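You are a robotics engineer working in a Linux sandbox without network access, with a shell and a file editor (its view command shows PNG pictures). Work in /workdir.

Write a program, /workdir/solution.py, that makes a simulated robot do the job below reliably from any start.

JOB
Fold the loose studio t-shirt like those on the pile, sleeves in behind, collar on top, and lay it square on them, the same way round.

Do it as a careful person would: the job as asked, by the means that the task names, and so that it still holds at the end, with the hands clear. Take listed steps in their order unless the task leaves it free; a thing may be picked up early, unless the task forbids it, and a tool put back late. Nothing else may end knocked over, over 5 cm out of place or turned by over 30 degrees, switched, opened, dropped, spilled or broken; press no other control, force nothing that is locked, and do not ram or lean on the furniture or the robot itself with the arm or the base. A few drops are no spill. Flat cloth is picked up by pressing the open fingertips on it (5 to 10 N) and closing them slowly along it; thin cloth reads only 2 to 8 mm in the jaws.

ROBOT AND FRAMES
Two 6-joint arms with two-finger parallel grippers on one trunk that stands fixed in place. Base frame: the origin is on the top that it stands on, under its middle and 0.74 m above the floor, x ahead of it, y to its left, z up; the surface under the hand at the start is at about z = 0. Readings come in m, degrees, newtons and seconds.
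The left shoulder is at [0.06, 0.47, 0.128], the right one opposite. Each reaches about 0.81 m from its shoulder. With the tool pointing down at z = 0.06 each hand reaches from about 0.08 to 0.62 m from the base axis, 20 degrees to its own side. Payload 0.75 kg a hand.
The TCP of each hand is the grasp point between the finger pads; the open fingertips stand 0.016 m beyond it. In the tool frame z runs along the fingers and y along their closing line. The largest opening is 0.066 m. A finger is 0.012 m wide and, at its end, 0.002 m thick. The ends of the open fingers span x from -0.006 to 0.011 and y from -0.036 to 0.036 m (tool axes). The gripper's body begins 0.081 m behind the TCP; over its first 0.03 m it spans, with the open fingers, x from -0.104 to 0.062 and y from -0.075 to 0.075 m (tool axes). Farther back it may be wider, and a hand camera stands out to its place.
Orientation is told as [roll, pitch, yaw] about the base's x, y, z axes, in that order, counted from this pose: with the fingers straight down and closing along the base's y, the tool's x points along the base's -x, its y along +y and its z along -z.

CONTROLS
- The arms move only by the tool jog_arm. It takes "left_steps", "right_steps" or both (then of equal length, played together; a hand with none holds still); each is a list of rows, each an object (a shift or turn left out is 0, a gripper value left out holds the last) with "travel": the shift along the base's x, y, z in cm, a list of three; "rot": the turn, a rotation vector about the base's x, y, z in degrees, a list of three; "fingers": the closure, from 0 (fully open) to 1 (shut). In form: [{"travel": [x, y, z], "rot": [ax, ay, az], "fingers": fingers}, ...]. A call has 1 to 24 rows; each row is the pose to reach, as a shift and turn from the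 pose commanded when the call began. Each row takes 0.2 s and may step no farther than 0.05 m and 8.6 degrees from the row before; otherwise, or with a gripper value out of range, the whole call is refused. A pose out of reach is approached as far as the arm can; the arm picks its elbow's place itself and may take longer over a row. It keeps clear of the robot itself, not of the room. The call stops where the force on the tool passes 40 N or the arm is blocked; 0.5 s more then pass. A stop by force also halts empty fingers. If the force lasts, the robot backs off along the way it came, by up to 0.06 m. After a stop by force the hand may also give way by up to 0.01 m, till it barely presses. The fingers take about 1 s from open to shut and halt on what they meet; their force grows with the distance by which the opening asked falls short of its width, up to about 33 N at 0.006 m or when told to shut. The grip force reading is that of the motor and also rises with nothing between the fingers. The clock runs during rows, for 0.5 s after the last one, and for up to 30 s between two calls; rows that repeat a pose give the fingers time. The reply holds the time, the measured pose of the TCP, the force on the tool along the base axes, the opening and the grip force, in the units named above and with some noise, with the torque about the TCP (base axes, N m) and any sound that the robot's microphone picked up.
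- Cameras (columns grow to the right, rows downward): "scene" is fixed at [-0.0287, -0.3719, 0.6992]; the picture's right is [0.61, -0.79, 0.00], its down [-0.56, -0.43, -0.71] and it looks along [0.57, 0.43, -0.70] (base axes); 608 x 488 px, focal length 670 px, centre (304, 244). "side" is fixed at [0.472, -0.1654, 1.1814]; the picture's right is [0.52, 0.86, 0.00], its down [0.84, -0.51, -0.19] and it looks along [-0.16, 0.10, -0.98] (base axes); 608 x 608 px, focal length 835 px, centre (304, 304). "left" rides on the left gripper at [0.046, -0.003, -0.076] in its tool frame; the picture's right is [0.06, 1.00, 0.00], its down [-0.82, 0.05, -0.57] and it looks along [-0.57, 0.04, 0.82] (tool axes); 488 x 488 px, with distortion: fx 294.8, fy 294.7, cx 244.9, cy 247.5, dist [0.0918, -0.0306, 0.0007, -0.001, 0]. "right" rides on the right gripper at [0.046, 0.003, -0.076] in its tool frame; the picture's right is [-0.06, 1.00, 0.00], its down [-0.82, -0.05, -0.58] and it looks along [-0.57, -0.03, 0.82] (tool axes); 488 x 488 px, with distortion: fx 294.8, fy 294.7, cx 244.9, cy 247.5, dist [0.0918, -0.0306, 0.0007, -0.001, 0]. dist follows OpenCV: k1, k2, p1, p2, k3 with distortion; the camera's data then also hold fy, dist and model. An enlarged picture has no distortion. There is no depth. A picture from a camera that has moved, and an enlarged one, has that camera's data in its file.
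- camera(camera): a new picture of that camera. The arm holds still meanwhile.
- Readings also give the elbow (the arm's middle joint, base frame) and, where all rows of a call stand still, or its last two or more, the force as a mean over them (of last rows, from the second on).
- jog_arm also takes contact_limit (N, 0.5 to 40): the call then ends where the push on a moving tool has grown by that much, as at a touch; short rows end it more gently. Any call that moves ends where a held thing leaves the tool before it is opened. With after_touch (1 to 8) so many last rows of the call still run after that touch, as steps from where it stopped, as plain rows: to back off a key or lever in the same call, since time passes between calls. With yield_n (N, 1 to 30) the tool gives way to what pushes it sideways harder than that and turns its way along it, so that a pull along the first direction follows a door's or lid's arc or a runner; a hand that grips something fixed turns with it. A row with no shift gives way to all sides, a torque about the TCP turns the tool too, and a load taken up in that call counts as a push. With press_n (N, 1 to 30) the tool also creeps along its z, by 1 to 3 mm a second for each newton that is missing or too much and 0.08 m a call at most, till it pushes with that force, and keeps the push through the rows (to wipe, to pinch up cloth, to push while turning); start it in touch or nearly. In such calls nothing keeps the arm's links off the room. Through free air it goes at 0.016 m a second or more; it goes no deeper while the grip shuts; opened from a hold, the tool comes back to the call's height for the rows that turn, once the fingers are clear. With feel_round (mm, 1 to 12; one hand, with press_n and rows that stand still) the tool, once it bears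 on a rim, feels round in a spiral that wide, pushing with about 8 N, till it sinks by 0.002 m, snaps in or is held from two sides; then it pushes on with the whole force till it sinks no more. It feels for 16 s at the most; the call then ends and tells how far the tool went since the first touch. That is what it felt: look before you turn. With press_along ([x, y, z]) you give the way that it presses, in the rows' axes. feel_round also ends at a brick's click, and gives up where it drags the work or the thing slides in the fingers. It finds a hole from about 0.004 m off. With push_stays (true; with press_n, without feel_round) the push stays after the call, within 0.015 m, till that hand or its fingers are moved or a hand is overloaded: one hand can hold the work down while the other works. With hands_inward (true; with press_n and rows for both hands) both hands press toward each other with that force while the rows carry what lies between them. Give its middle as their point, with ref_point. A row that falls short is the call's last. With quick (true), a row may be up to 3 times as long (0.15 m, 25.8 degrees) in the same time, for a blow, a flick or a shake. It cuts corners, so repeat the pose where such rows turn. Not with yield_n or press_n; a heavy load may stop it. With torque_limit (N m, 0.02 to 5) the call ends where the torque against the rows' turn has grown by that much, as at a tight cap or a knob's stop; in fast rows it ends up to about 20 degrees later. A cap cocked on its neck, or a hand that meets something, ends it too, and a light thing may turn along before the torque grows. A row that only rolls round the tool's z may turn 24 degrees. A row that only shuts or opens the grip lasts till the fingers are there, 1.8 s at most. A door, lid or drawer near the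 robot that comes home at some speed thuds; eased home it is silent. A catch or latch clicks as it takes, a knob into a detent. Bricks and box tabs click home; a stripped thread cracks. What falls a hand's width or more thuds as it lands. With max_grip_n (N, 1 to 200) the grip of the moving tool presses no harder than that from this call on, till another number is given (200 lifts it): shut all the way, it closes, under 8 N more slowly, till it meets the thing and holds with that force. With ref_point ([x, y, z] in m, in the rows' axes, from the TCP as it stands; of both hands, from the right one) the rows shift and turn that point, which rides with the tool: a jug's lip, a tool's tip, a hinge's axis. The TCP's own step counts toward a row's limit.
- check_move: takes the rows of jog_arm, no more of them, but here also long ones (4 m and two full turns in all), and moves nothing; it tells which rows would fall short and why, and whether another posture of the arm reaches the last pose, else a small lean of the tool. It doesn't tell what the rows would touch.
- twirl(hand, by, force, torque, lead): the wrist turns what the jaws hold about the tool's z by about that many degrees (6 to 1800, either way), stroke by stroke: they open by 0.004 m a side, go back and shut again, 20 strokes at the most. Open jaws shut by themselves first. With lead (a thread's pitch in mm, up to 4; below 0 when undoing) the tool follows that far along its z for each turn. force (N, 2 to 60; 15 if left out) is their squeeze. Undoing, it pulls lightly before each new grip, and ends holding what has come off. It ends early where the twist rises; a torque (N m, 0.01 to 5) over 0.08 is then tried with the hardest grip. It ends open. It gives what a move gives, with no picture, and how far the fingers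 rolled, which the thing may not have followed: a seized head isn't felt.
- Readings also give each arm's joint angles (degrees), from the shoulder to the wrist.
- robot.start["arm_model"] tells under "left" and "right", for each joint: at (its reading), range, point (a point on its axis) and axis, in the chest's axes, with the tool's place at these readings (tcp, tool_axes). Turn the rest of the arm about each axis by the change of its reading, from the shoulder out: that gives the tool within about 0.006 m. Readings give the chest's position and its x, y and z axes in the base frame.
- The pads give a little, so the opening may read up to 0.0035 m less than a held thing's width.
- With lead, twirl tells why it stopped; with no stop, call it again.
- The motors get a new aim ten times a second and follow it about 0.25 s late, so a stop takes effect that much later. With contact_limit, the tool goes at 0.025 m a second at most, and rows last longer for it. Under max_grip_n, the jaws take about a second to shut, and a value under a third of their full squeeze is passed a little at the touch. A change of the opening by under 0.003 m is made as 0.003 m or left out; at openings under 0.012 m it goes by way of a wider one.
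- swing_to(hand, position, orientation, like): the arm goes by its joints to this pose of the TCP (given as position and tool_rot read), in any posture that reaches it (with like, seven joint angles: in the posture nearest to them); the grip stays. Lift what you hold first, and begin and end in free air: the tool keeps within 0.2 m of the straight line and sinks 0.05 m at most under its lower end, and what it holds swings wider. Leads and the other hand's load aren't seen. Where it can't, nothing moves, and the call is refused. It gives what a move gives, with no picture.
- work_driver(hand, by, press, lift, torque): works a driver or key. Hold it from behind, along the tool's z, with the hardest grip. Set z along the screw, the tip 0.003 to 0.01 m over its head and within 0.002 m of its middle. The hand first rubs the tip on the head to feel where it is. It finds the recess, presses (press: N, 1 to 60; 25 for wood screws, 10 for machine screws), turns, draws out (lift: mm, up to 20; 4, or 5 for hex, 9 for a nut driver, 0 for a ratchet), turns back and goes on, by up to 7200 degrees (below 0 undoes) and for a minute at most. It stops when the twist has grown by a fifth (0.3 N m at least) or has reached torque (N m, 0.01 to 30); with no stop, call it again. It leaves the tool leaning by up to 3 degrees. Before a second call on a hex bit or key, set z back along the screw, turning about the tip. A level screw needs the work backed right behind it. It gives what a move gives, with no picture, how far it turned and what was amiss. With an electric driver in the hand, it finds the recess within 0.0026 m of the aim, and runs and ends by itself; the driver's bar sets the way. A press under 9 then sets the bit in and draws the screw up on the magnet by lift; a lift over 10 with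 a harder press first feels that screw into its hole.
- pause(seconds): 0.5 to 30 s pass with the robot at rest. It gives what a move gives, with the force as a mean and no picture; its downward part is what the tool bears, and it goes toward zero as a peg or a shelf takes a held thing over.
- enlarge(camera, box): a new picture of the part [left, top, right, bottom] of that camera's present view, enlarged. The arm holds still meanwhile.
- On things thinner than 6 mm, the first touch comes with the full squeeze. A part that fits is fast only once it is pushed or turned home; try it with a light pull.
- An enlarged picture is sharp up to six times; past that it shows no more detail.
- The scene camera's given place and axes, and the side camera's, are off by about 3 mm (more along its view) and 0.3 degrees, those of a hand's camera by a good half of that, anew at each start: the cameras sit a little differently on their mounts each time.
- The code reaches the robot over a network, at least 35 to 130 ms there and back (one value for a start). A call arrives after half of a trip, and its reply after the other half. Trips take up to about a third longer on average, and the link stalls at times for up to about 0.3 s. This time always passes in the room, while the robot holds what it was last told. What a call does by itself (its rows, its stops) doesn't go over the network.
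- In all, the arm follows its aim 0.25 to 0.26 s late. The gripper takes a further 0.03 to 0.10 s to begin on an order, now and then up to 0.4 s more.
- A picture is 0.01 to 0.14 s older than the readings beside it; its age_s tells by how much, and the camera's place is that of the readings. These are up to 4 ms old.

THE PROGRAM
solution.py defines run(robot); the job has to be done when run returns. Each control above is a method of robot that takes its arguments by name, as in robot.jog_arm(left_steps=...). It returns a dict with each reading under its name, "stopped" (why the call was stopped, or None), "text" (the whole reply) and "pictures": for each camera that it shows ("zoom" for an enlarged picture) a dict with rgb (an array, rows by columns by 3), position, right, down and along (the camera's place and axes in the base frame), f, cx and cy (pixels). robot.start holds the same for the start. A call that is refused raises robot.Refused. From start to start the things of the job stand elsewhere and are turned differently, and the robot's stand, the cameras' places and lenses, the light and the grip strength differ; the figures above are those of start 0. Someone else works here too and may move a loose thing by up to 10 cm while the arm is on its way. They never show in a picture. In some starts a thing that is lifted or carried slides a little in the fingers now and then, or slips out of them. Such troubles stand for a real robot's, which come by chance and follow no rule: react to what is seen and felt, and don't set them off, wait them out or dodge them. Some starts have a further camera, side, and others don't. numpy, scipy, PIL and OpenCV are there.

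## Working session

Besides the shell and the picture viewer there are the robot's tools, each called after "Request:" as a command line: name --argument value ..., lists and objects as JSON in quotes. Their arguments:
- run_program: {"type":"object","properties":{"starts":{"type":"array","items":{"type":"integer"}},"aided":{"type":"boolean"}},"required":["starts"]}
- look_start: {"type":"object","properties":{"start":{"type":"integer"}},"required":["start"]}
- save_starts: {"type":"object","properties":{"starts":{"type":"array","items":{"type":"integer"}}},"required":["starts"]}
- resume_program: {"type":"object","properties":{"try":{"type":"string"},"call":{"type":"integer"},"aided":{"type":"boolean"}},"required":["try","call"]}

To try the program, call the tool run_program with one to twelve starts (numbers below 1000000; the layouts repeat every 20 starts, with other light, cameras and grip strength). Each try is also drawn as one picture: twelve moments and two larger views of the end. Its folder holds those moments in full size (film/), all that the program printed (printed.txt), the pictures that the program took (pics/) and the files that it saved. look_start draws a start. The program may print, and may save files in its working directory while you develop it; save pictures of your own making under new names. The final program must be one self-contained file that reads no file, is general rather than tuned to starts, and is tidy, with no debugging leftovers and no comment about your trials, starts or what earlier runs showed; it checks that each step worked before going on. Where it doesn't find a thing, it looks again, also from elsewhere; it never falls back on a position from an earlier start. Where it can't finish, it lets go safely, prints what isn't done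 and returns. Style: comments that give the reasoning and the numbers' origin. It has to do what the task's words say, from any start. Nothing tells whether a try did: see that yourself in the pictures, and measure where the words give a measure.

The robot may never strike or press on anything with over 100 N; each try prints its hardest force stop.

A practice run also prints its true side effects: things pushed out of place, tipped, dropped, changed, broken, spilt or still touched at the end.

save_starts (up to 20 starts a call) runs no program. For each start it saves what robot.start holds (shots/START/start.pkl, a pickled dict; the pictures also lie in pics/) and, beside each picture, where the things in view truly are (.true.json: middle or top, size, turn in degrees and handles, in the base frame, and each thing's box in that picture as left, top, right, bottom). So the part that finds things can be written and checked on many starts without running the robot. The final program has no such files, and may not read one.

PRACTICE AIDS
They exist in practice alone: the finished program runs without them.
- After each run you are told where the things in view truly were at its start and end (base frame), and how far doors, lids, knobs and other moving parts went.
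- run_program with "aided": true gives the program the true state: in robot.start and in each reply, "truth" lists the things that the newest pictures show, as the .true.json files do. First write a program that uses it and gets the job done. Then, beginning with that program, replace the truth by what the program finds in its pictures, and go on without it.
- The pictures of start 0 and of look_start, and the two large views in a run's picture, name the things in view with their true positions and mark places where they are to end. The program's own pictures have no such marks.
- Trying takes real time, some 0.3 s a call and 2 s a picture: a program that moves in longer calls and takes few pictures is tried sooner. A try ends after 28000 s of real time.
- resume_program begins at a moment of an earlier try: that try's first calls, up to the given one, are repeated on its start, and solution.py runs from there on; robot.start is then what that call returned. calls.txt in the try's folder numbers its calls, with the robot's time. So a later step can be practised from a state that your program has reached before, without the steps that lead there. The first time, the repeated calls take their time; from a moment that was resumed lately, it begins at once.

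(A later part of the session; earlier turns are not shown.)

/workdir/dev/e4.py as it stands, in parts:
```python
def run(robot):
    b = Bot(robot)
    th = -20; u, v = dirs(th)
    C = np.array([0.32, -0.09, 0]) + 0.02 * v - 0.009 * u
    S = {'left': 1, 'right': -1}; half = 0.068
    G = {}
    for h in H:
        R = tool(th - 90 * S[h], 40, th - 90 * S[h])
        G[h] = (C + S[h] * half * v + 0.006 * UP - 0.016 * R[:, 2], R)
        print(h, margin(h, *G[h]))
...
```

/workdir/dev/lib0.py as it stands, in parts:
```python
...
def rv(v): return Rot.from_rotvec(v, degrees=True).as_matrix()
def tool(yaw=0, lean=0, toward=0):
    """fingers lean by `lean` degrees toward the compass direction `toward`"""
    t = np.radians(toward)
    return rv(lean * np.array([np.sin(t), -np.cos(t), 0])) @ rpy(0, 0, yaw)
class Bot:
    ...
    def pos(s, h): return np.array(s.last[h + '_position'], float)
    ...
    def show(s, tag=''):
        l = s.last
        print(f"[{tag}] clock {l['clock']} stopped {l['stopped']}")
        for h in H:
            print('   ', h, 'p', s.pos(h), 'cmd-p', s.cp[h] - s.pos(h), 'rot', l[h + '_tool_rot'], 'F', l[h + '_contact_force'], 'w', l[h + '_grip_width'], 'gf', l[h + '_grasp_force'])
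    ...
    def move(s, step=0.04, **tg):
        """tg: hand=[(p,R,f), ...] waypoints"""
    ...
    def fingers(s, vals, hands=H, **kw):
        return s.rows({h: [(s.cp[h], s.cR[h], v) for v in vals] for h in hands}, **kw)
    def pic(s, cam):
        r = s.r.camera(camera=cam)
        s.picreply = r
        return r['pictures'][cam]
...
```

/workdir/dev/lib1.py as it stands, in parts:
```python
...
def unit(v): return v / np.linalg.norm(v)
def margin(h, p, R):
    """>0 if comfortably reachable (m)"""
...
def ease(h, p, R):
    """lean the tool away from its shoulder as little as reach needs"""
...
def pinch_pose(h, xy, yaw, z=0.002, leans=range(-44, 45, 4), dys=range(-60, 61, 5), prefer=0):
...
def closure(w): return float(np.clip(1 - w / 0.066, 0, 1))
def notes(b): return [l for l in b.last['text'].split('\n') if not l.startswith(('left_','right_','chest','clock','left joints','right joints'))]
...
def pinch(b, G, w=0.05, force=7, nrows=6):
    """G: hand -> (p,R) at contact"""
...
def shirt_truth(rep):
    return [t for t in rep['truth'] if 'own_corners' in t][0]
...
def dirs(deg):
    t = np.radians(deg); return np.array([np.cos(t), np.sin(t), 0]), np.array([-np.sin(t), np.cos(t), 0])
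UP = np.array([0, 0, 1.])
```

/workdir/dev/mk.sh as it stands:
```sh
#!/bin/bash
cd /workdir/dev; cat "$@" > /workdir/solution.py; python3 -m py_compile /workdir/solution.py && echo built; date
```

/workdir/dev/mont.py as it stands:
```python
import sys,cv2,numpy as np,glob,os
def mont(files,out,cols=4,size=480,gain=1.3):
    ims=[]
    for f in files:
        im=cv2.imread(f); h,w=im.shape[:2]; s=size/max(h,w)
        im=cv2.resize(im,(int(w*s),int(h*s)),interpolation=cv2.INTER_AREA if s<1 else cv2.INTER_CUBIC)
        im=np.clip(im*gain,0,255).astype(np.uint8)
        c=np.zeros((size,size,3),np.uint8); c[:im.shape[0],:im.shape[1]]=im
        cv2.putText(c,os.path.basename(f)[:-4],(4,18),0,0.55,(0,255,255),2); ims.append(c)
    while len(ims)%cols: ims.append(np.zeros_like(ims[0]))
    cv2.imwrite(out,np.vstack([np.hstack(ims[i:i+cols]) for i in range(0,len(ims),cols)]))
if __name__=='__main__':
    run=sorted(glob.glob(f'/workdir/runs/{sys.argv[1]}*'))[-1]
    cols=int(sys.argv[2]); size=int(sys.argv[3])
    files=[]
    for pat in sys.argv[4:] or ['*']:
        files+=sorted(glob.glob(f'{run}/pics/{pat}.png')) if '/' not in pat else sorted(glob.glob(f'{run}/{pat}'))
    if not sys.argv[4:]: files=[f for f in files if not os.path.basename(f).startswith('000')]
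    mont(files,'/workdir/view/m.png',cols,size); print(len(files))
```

View /workdir/view/m.png

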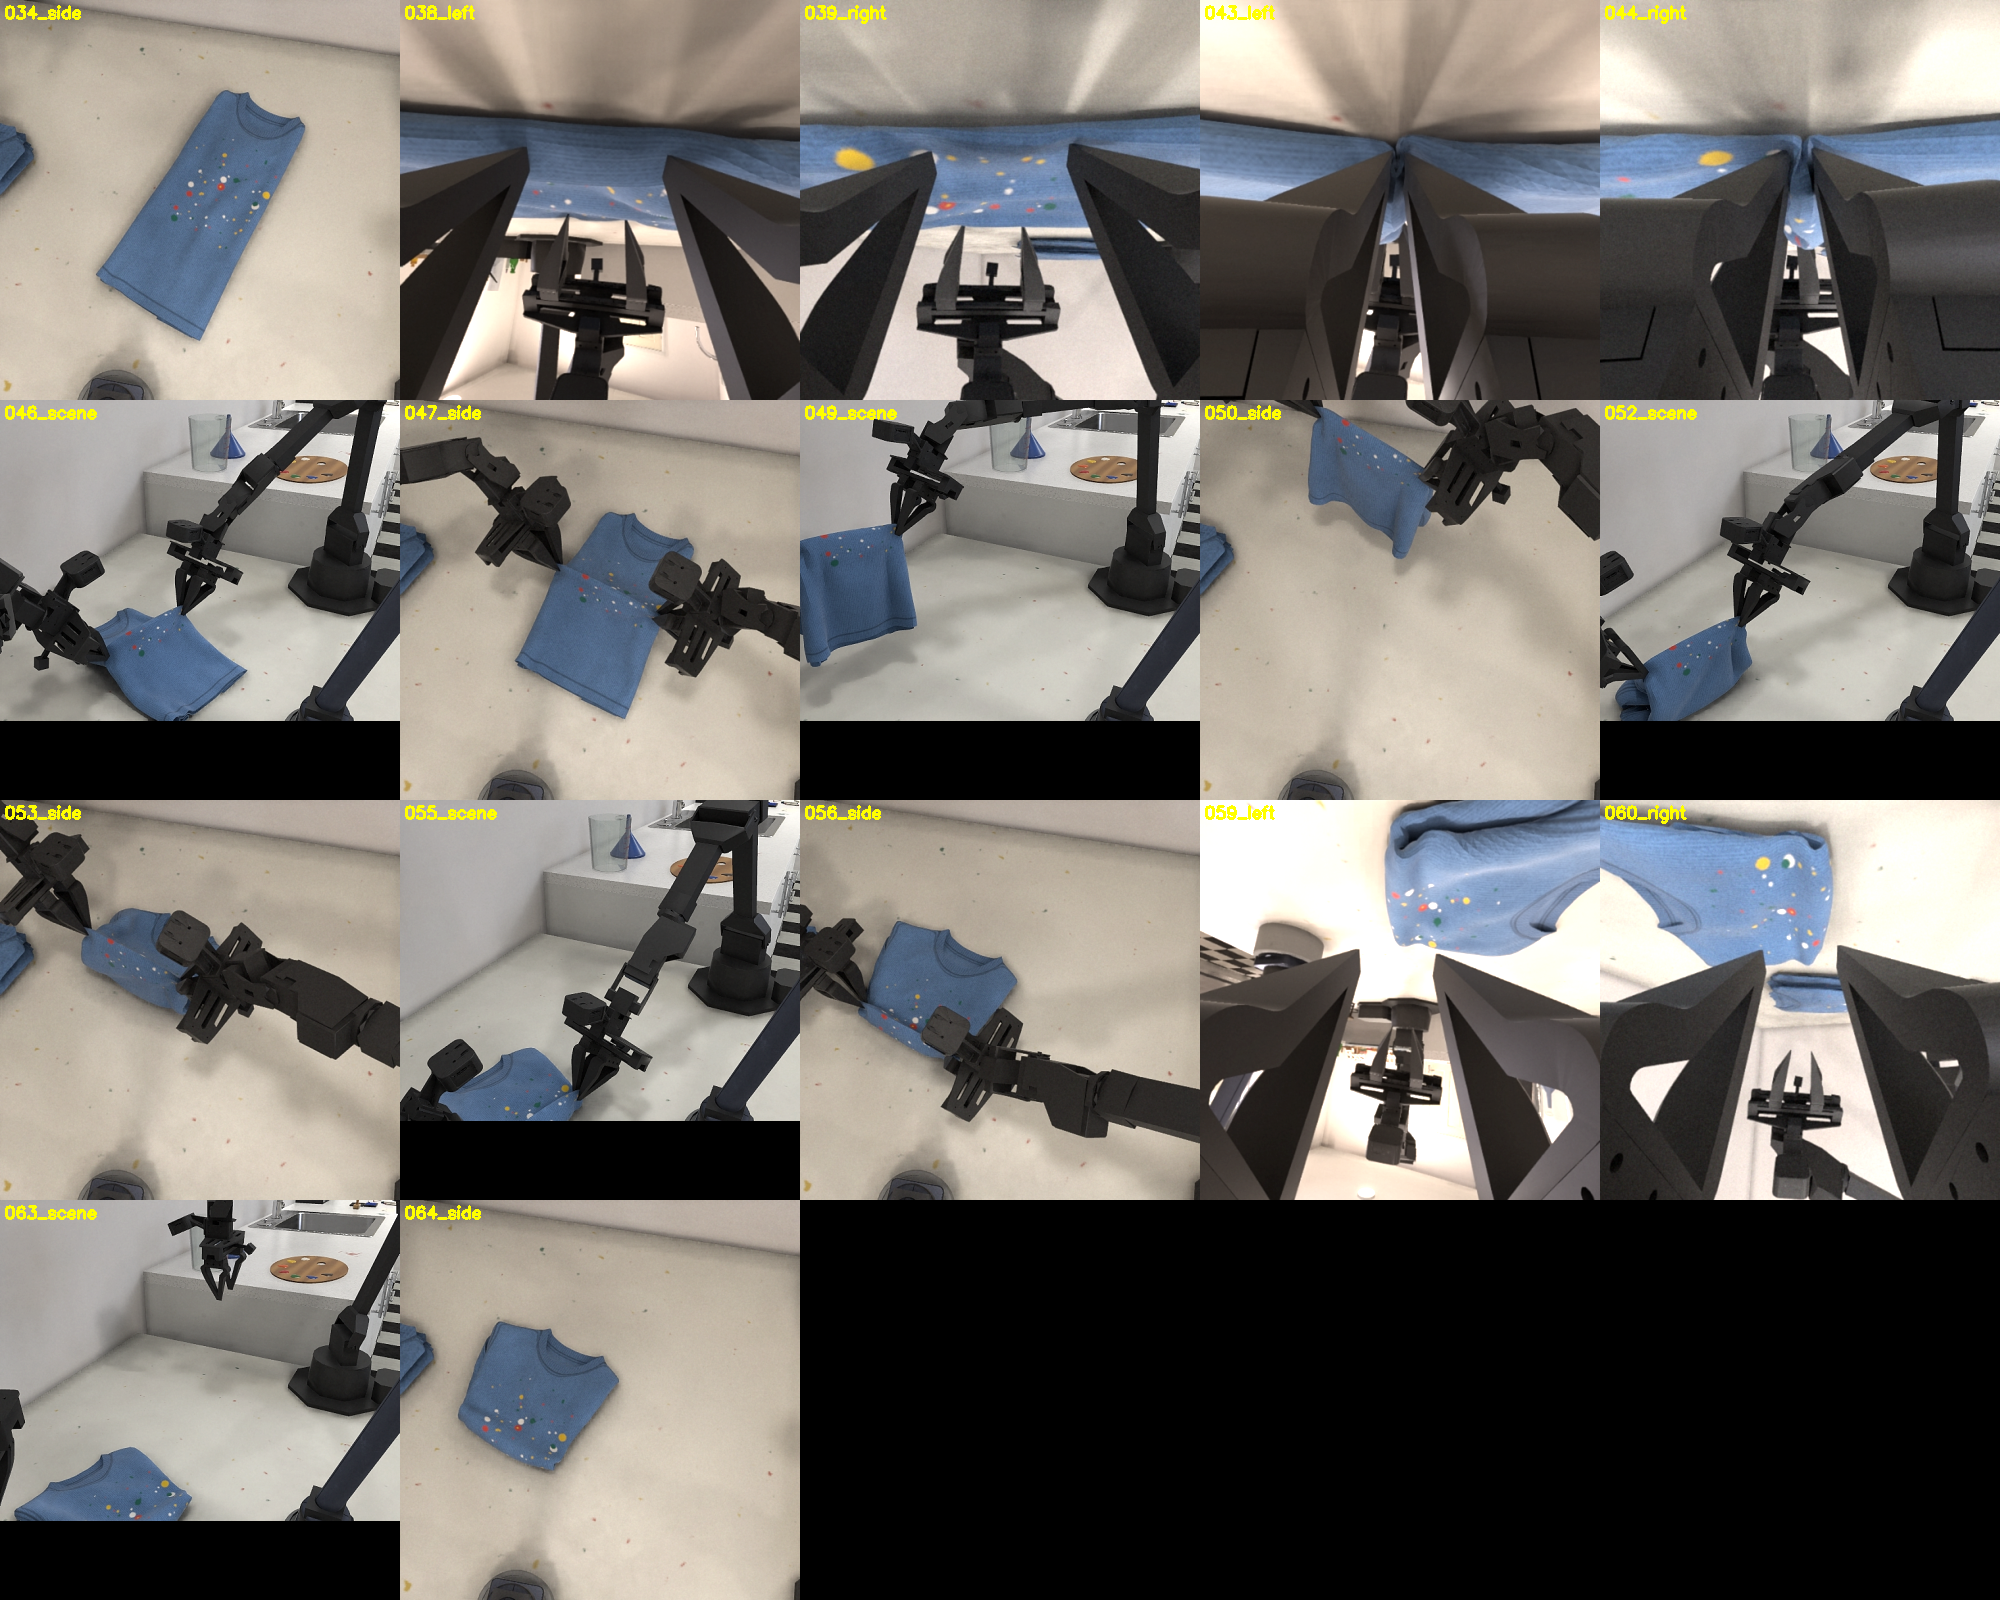

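```bash
cd /workdir; python3 dev/mont.py 005_start2 3 620 049_scene 050_side 052_scene 059_left 060_right 064_side
```

```text
6
```

View /workdir/view/m.png

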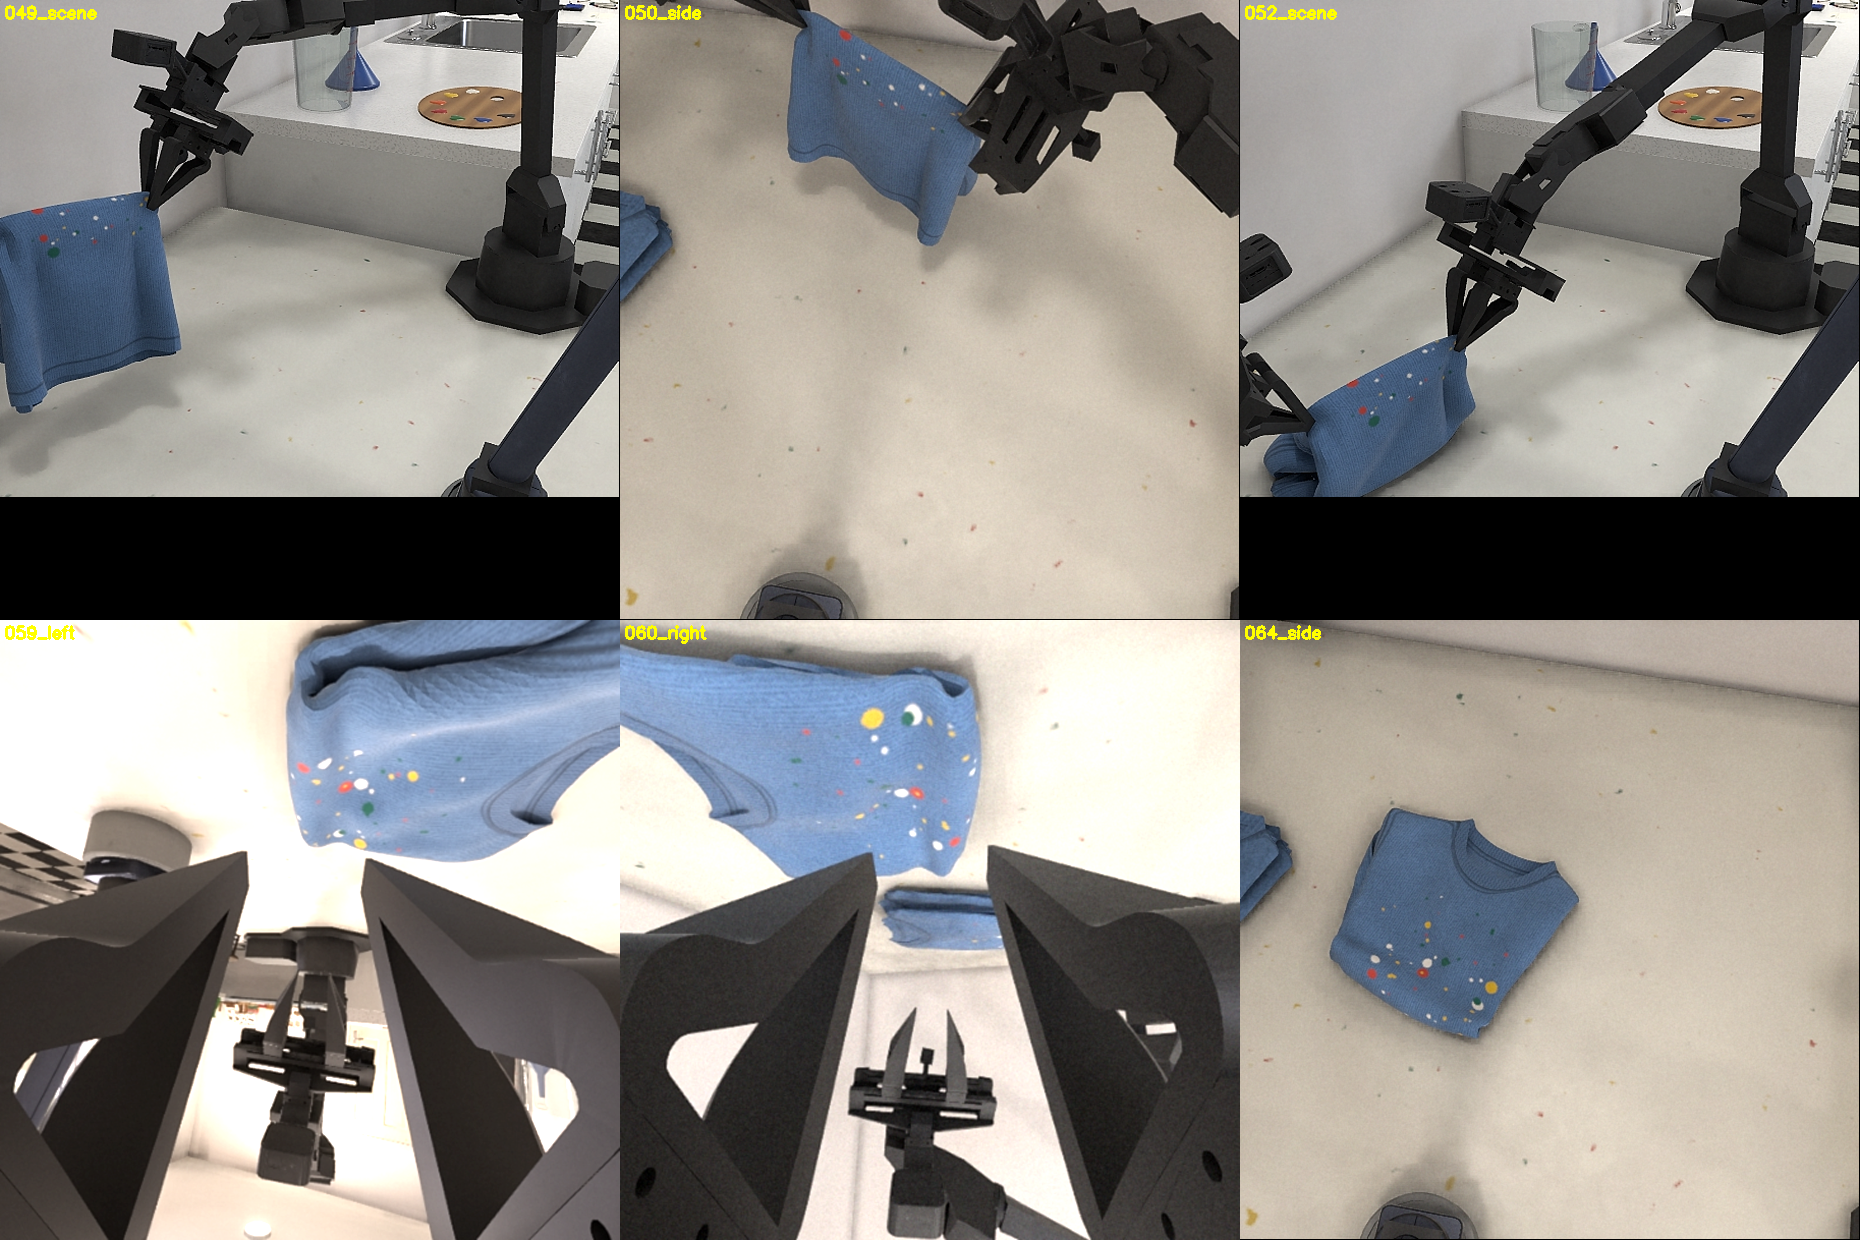

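```bash
cd /workdir/dev && cat > e5.py <<'E'
def run(robot):
    b = Bot(robot)
    th = -16; u, v = dirs(th)
    E = np.array([0.328, 0.146, 0])
    h = 'left'
    R = tool(th, 0, 0)
    G = {h: (E - 0.02 * v + 0.006 * UP - 0.016 * R[:, 2], R)}
    pinch(b, G, 0.066)
    b.pic(h)
    P = np.array([0.308, 0.332, 0]); u2, v2 = dirs(-21)
    R2 = tool(-21, 30, -111)
    b.move(step=0.03, left=[(G[h][0] + 0.05 * UP + 0.02 * v, R2, None), (P - 0.12 * v2 + 0.12 * UP, R2, None)]); b.show('lift')
    b.pic('side'); b.pic('right')
    b.move(step=0.03, left=[(P + 0.11 * UP, R2, None)]); b.show('mid')
    b.pic('side'); b.pic('right')
    b.move(step=0.03, left=[(P + 0.06 * v2 + 0.1 * UP, R2, None), (P + 0.08 * v2 + 0.075 * UP, R2, None)]); b.show('end')
    b.pic('right')
    b.fingers([0.5] * 3, hands=[h])
    b.move(left=[(b.cp[h] + 0.03 * v2 + 0.04 * UP, None, None), (P + 0.22 * UP + 0.03 * u2, tool(-21, -30, -21), 0)])
    b.pic('left')
    print(shirt_truth(b.picreply))
    b.pic('right')
E
sed -i "s/^    b = Bot(robot)$/    b = Bot(robot); b.move(right=([0.25,-0.05,0.2],tool(75,10,75),0))/" e5.py; ./mk.sh lib0.py lib1.py e5.py; tail -1 ../runs/005_start2/calls.txt
```

```text
built
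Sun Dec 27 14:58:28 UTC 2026
56 58.3 s camera
```

Request:
resume_program --try "005_start2" --call 56 --aided true

```text
start 2: the program ran to its end; ended at 80 s after 19 calls; force stops 0; side effects: none; picture: runs/006_start2/film.png
truly, at the start (base frame, m): blue studio t-shirt middle [0.302, -0.11, 0.002], its own corners (two of the hem, then the upper outer ends) [[0.106, 0.053, 0.002], [0.088, -0.248, 0.002], [0.388, -0.346, 0.003], [0.417, 0.113, 0.003]], the middle of its top edge [0.482, -0.121, 0.002], 100% lying open; folded blue t-shirt middle [0.308, 0.332, 0.03], turned -111.0 degrees; folded blue t-shirt middle [0.307, 0.323, 0.01], turned -113.0 degrees
truly, at the end (base frame, m): blue studio t-shirt middle [0.31, 0.33, 0.053], its own corners (two of the hem, then the upper outer ends) [[0.391, 0.397, 0.042], [0.359, 0.239, 0.045], [0.351, 0.329, 0.046], [0.383, 0.325, 0.045]], the middle of its top edge [0.402, 0.294, 0.043], 32% lying open; folded blue t-shirt middle [0.309, 0.335, 0.03], turned -111.0 degrees; folded blue t-shirt middle [0.308, 0.325, 0.01], turned -113.0 degrees
[near] clock 63.3 stopped None
    left p [0.32   0.1302 0.0518] cmd-p [ 0.0025 -0.0034 -0.0118] rot [0.8, -1.2, -16.1] F [0.7, -0.6, 1.1] w 0.066 gf 0.0
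    right p [ 0.2516 -0.0515  0.2039] cmd-p [-0.0016  0.0015 -0.0039] rot [0.4, -9.6, 74.3] F [-1.9, -3.7, -1.6] w 0.066 gf 0.1
[]
[settled] clock 64.1 stopped None
    left p [0.3225 0.1265 0.0336] cmd-p [ 0.0025 -0.0032 -0.0114] rot [0.8, -1.3, -16.0] F [0.9, -0.2, 1.3] w 0.066 gf 0.1
    right p [ 0.2516 -0.0514  0.204 ] cmd-p [-0.0016  0.0014 -0.004 ] rot [0.4, -9.6, 74.3] F [-0.6, -3.3, -1.2] w 0.066 gf 0.1
[press] clock 66.0 stopped None
    left p [0.3239 0.1248 0.0233] cmd-p [ 0.0011 -0.0015 -0.0011] rot [0.4, -1.8, -16.1] F [-0.9, 1.0, 10.3] w 0.0658 gf 0.0
    right p [ 0.2515 -0.0511  0.2041] cmd-p [-0.0015  0.0011 -0.0041] rot [0.4, -9.7, 74.3] F [-1.7, -3.4, -1.7] w 0.066 gf 0.1
[]
[]
[closed] clock 70.3 stopped None
    left p [0.3224 0.1251 0.0231] cmd-p [ 0.0026 -0.0018 -0.0009] rot [0.6, -1.6, -16.0] F [-1.1, 1.7, 8.7] w 0.0083 gf 24.6
    right p [ 0.2516 -0.0506  0.2041] cmd-p [-0.0016  0.0006 -0.0041] rot [0.4, -9.7, 74.3] F [-1.2, -2.7, -0.7] w 0.066 gf 0.1
[lift] clock 72.6 stopped None
    left p [0.2631 0.2225 0.1112] cmd-p [ 0.0019 -0.0025  0.0088] rot [-28.8, -0.1, -20.0] F [3.1, -1.4, -0.6] w 0.008 gf 22.9
    right p [ 0.2515 -0.0505  0.2041] cmd-p [-0.0015  0.0005 -0.0041] rot [0.4, -9.6, 74.3] F [-1.0, -0.9, -0.8] w 0.066 gf 0.1
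[mid] clock 74.3 stopped None
    left p [0.3001 0.3328 0.1078] cmd-p [ 0.0079 -0.0008  0.0022] rot [-29.2, -0.7, -20.0] F [-2.5, 0.2, -1.0] w 0.008 gf 22.8
    right p [ 0.2515 -0.0504  0.204 ] cmd-p [-0.0015  0.0004 -0.004 ] rot [0.4, -9.6, 74.3] F [-1.3, -1.4, -0.2] w 0.066 gf 0.2
[end] clock 76.1 stopped None
    left p [0.3328 0.405  0.0743] cmd-p [0.0039 0.0017 0.0007] rot [-29.5, -0.8, -20.1] F [-1.4, -0.6, 0.4] w 0.008 gf 23.0
    right p [ 0.2514 -0.0503  0.2039] cmd-p [-0.0014  0.0003 -0.0039] rot [0.4, -9.6, 74.3] F [0.1, -1.5, -1.0] w 0.066 gf 0.0
{'name': 'blue studio t-shirt', 'centre': [0.31, 0.33, 0.053], 'corners': [[0.26, 0.431, 0.066], [0.206, 0.274, 0.055], [0.37, 0.209, 0.062], [0.415, 0.42, 0.044]], 'top_z': 0.084, 'own_corners': [[0.391, 0.397, 0.042], [0.359, 0.239, 0.045], [0.351, 0.329, 0.046], [0.383, 0.325, 0.045]], 'lies_open': 0.32, 'neck': [0.402, 0.294, 0.043]}
```

```bash
cd /workdir; python3 dev/mont.py 006_start2 5 400 '00[1-9]*' '0[1-9]*'
```

```text
10
```

View /workdir/view/m.png

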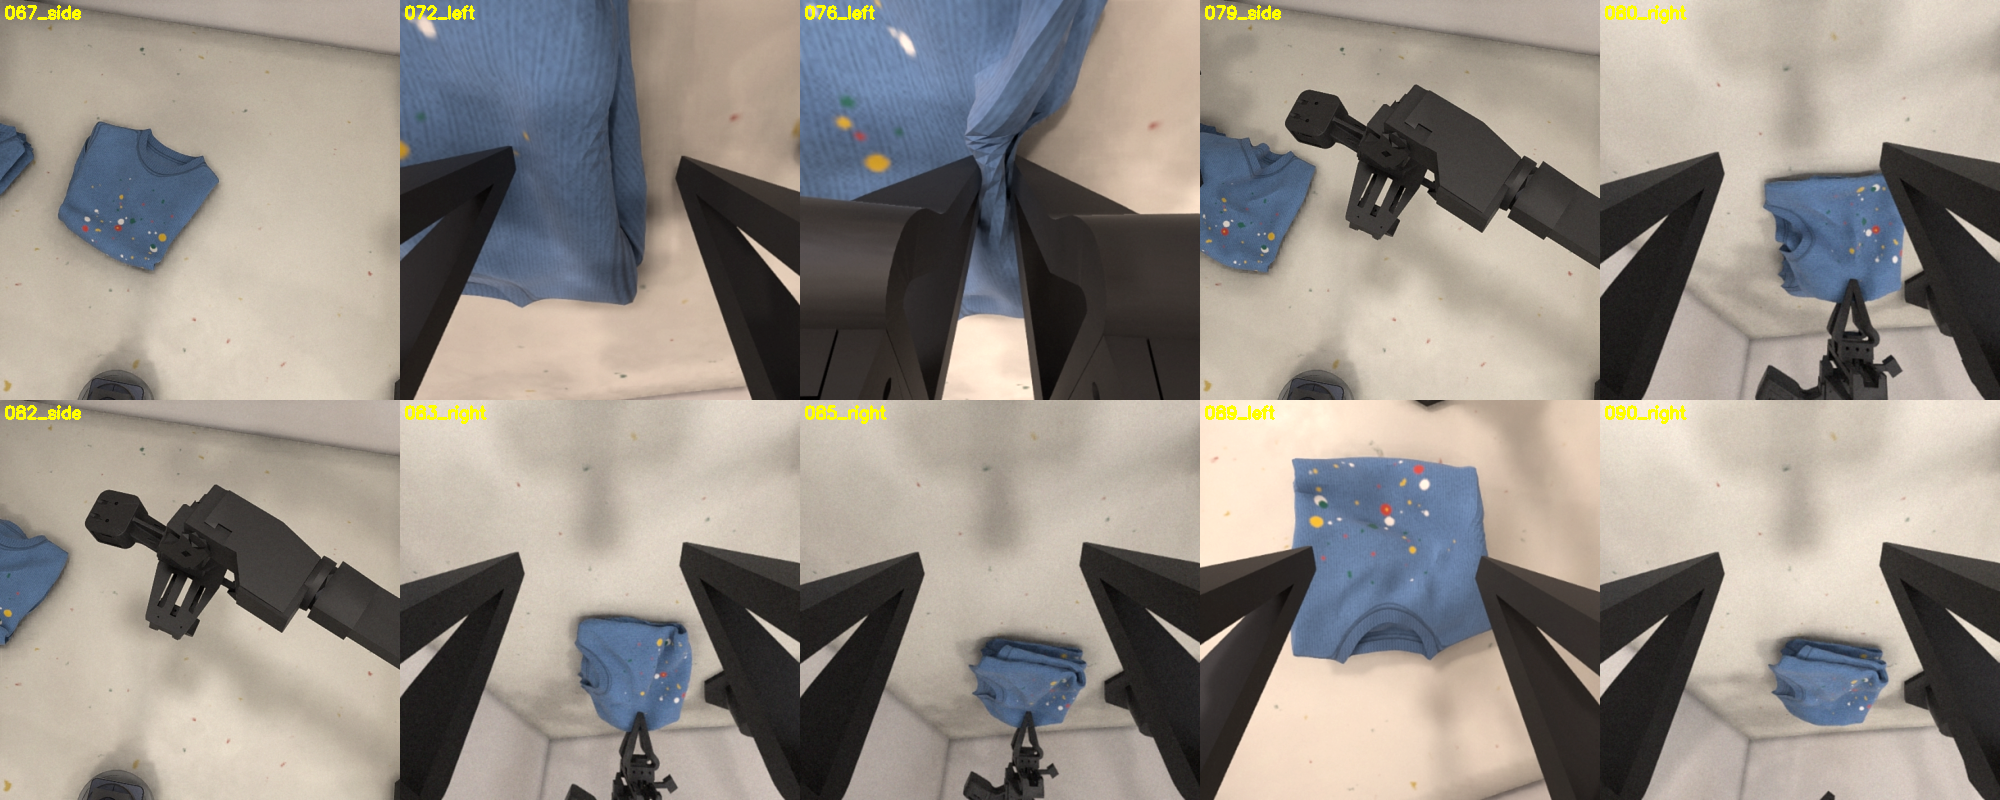

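```bash
cd /workdir; python3 - <<'E'
import cv2,numpy as np
a=cv2.imread('runs/006_start2/pics/089_left.png'); b=cv2.imread('runs/006_start2/pics/090_right.png')[270:420,170:380]
b=cv2.resize(b,(683,488),interpolation=cv2.INTER_CUBIC)
cv2.imwrite('view/m.png',np.clip(np.hstack([a,b])*1.3,0,255).astype(np.uint8))
E
```

```text
(no output)
```

View /workdir/view/m.png

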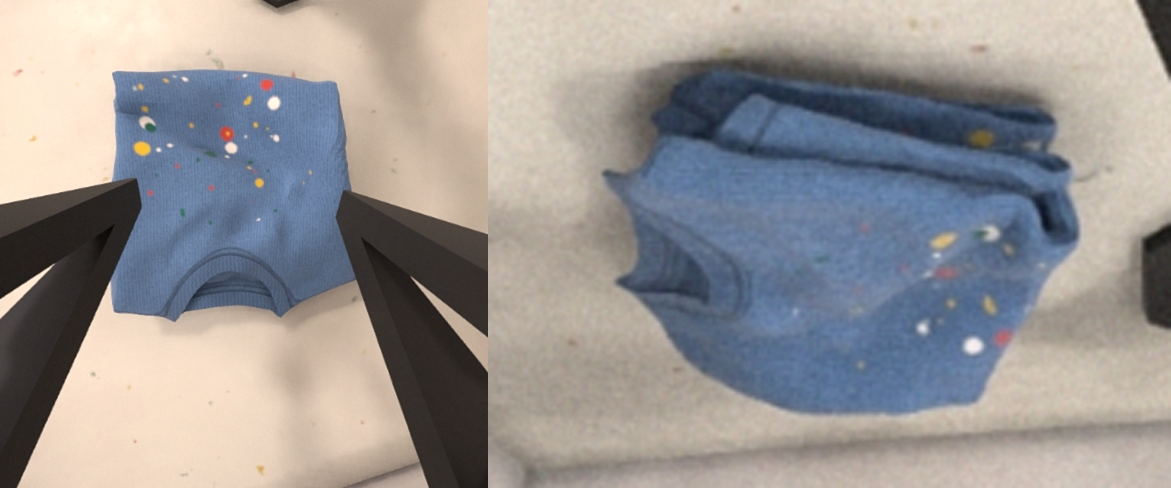

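```bash
cd /workdir/dev && cat > lib2.py <<'E'
class Bot2(Bot):
    def __init__(s, robot):
        super().__init__(robot); s.bias = {h: np.zeros(3) for h in H}
    def go(s, L, step=0.03, learn=True, tag=None):
        """L: list of {hand:(p,R,f)}; targets are where the readings should end up"""
        hs = list(L[0])
        ok = s.move(step=step, **{h: [(w[h][0] + s.bias[h], w[h][1], w[h][2]) for w in L] for h in hs})
        n = notes(s)
        if n: print(n)
        if tag: print(f"[{tag}] t={s.last['clock']}", *[f"{h} p={s.pos(h)} err={np.round((s.pos(h)-L[-1][h][0])*1000)} w={s.last[h+'_grip_width']}" for h in hs])
        if learn and ok and not n:
            for h in hs: s.bias[h] = s.cp[h] - s.pos(h)
        return ok
    def pinch(s, G, w=0.05, force=7, pics=False):
        f = closure(w); hs = list(G)
        s.go([{h: (p + 0.07 * UP, ease(h, p + 0.07 * UP, R), f) for h, (p, R) in G.items()}, {h: (p + 0.035 * UP, R, f) for h, (p, R) in G.items()}], 0.04)
        s.go([{h: (p + 0.012 * UP, R, f) for h, (p, R) in G.items()}], tag='near')
        if pics:
            for h in hs: s.pic(h)
        s.fingers([f] * 5, hands=hs, press_n=force, press_along=[0, 0, -1])
        ws = [x for x in (0.054, 0.042, 0.03, 0.018) if x < w - 0.006]
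        ok = s.fingers([closure(x) for x in ws] + [1], hands=hs, press_n=force, press_along=[0, 0, -1])
        if not ok: s.fingers([1], hands=hs)
        print(f"[pinched] t={s.last['clock']}", *[f"{h} err={np.round((s.pos(h)-G[h][0])*1000)} w={s.last[h+'_grip_width']} gf={s.last[h+'_grasp_force']}" for h in hs])
        if pics:
            for h in hs: s.pic(h)
        for h in hs: s.bias[h] = s.cp[h] - s.pos(h) + [0, 0, 0.01]
        return {h: s.pos(h) for h in hs}
def report(b, C, th, tag):
    u, v = dirs(th); T = shirt_truth(b.picreply)
    f = lambda q: '(%d %d %d)' % tuple(np.round(1000 * np.array([(np.array(q) - C) @ u, (np.array(q) - C) @ v, q[2]])))
    print(tag, 'top', T['top_z'], 'open', T['lies_open'], 'corners', *map(f, T['corners']), 'own', *map(f, T['own_corners']), 'neck', f(T['neck']))
    return T
def side_folds(b, T, C, th, hrev=0.195, pics=False):
    c = np.array(T['own_corners']); c[:, 2] = 0
    o = (c[0] + c[1]) / 2; v = unit(c[0] - c[1] + c[3] - c[2]); yaw = np.degrees(np.arctan2(-v[0], v[1])); u, v = dirs(yaw)
    UA = {'left': 0.016, 'right': 0.358}
    G = {h: pinch_pose(h, (o + UA[h] * u + 0.09 * v)[:2], yaw) for h in H}
    got = b.pinch(G, 0.05)
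    dz = {h: got[h][2] - G[h][0][2] for h in H}
    def at(C, th, lat, z, f=None, stretch=0.003):
        u, v = dirs(th); out = {}
        for h in H:
            R = rv([0, 0, th - yaw]) @ G[h][1]
            p = C + (UA[h] - 0.195 + stretch * (1 if h == 'right' else -1)) * u + lat * v + (z + dz[h]) * UP - 0.016 * (R[:, 2] * [1, 1, 0])
            out[h] = (p, ease(h, p, R), f)
        return out
    C0 = o + 0.195 * u
    b.go([at(C0 + (C - C0) * k, yaw + (th - yaw) * k, 0.09 - 0.05 * k, z) for k, z in [(0, 0.06), (0.3, 0.15), (0.6, 0.23), (0.85, 0.29), (1, 0.335)]], 0.04, tag='hang')
    b.go([at(C, th, 0.0, 0.30), at(C, th, -0.07, hrev + 0.025)], tag='pre')
    b.go([at(C, th, -0.095, hrev)], tag='rev')
    b.go([at(C, th, -0.045, 0.155), at(C, th, 0.0, 0.11), at(C, th, 0.04, 0.065)], tag='mid')
    b.go([at(C, th, 0.072, 0.028)], tag='down', learn=False)
    b.fingers([closure(0.025)])
    b.go([at(C, th, 0.082, 0.06), at(C, th, 0.082, 0.12)], 0.04)
def park(b):
    b.go([dict(left=(np.array([0.25, 0.25, 0.25]), tool(-60), 0), right=(np.array([0.3, -0.35, 0.25]), tool(30), 0))], 0.045)
SG = {'left': 1, 'right': -1}
def cross_grip(b, M, th, half, lean, w, z=0.005, force=7, pics=False):
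    u, v = dirs(th); G = {}
    for h in H:
        R = tool(th - 90 * SG[h], lean, th - 90 * SG[h])
        G[h] = (M + SG[h] * half * v + z * UP - 0.016 * R[:, 2], R)
        print(h, 'margin %.3f' % margin(h, *G[h]))
    b.pinch(G, w, force, pics)
    def at(D, th2, lon, z, f=None):
        u, v = dirs(th2); out = {}
        for h in H:
            R = rv([0, 0, th2 - th]) @ G[h][1]
            p = D + lon * u + SG[h] * (half + 0.003) * v + z * UP - 0.016 * (R[:, 2] * [1, 1, 0])
            out[h] = (p, ease(h, p, R), f)
        return out
    return at
def let_go(b, w=0.03, extra=np.zeros(3)):
    b.fingers([closure(w)])
    b.go([{h: (b.pos(h) - 0.03 * b.cR[h][:, 2] + 0.02 * UP + extra, b.cR[h], None) for h in H}, {h: (b.pos(h) - 0.08 * b.cR[h][:, 2] + 0.06 * UP + extra, b.cR[h], None) for h in H}], 0.04)
CENTRES = [[0.431, -0.164], [0.427, -0.1], [0.302, -0.11], [0.431, -0.099], [0.379, -0.144], [0.42, -0.084], [0.32, -0.099], [0.412, -0.194], [0.369, -0.095], [0.426, -0.149], [0.42, -0.146], [0.427, -0.15], [0.37, -0.194], [0.398, -0.153], [0.392, -0.082], [0.349, -0.095], [0.35, -0.132], [0.423, -0.089], [0.457, -0.147], [0.433, -0.141]]
def layout(T): return int(np.argmin(np.linalg.norm(np.array(CENTRES) - T['centre'][:2], axis=1)))
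E
cat > e6.py <<'E'
def run(robot):
    b = Bot2(robot)
    T = shirt_truth(robot.start); k = layout(T)
    var = {1: 'A', 19: 'B', 13: 'C', 11: 'D', 16: 'A', 8: 'B', 15: 'C', 17: 'D'}[k]; print('variant', var)
    C = np.array([0.32, -0.09, 0]); th = 0; u, v = dirs(th)
    side_folds(b, T, C, th)
    park(b); b.pic('side'); T = report(b, C, th, 'strip')
    N = np.array(T['neck']); N[2] = 0
    D = np.array([0.33, -0.05, 0])
    def shot(): b.pic('scene')
    if var in 'AB':
        at = cross_grip(b, N - 0.012 * u, th, 0.068, 42, 0.05, z=0.003, pics=True)
        N = N - 0.012 * u
        b.go([at(N, th, 0, 0.06)], tag='lift')
        if var == 'A':
            b.go([at(N, th, -0.03, 0.2), at(D, th, 0.09, 0.39)], 0.04, tag='hang'); shot()
            b.go([at(D, th, 0.04, 0.36), at(D, th, -0.07, 0.24)], tag='pre')
        else:
            b.go([at(N, th, 0.0, 0.2), at(D, th, 0.13, 0.34)], 0.04, tag='hang'); shot()
            b.go([at(D, th, -0.03, 0.345), at(D, th, -0.1, 0.3), at(D, th, -0.11, 0.24)], tag='pre')
        b.go([at(D, th, -0.105, 0.2)], tag='rev'); shot()
        b.go([at(D, th, -0.04, 0.17), at(D, th, 0.03, 0.11)], tag='mid'); shot()
        b.go([at(D, th, 0.075, 0.035)], tag='down', learn=False)
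        let_go(b, extra=0.01 * u)
    else:
        M = N - 0.2 * u
        at = cross_grip(b, M, th, 0.055, 45, 0.06, z=0.008, pics=True)
        b.go([at(M, th, 0, 0.06)], tag='lift')
        if var == 'C':
            b.go([at(D, th, 0.12, 0.2)], tag='hang'); shot()
            b.go([at(D, th, 0.06, 0.195), at(D, th, -0.0, 0.16)], tag='mid'); shot()
            b.go([at(D, th, -0.06, 0.09), at(D, th, -0.09, 0.04)], tag='down', learn=False)
        else:
            b.go([at(D, th, 0.05, 0.08), at(D, th, 0.14, 0.12)], tag='hang'); shot()
            b.go([at(D, th, -0.02, 0.12)], tag='mid'); shot()
            b.go([at(D, th, -0.12, 0.1), at(D, th, -0.17, 0.04)], tag='down', learn=False)
        let_go(b)
    b.pic('left'); b.pic('right')
    park(b); b.pic('side'); report(b, D, th, 'packet')
E
./mk.sh lib0.py lib1.py lib2.py e6.py
```

```text
built
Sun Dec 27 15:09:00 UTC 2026
```

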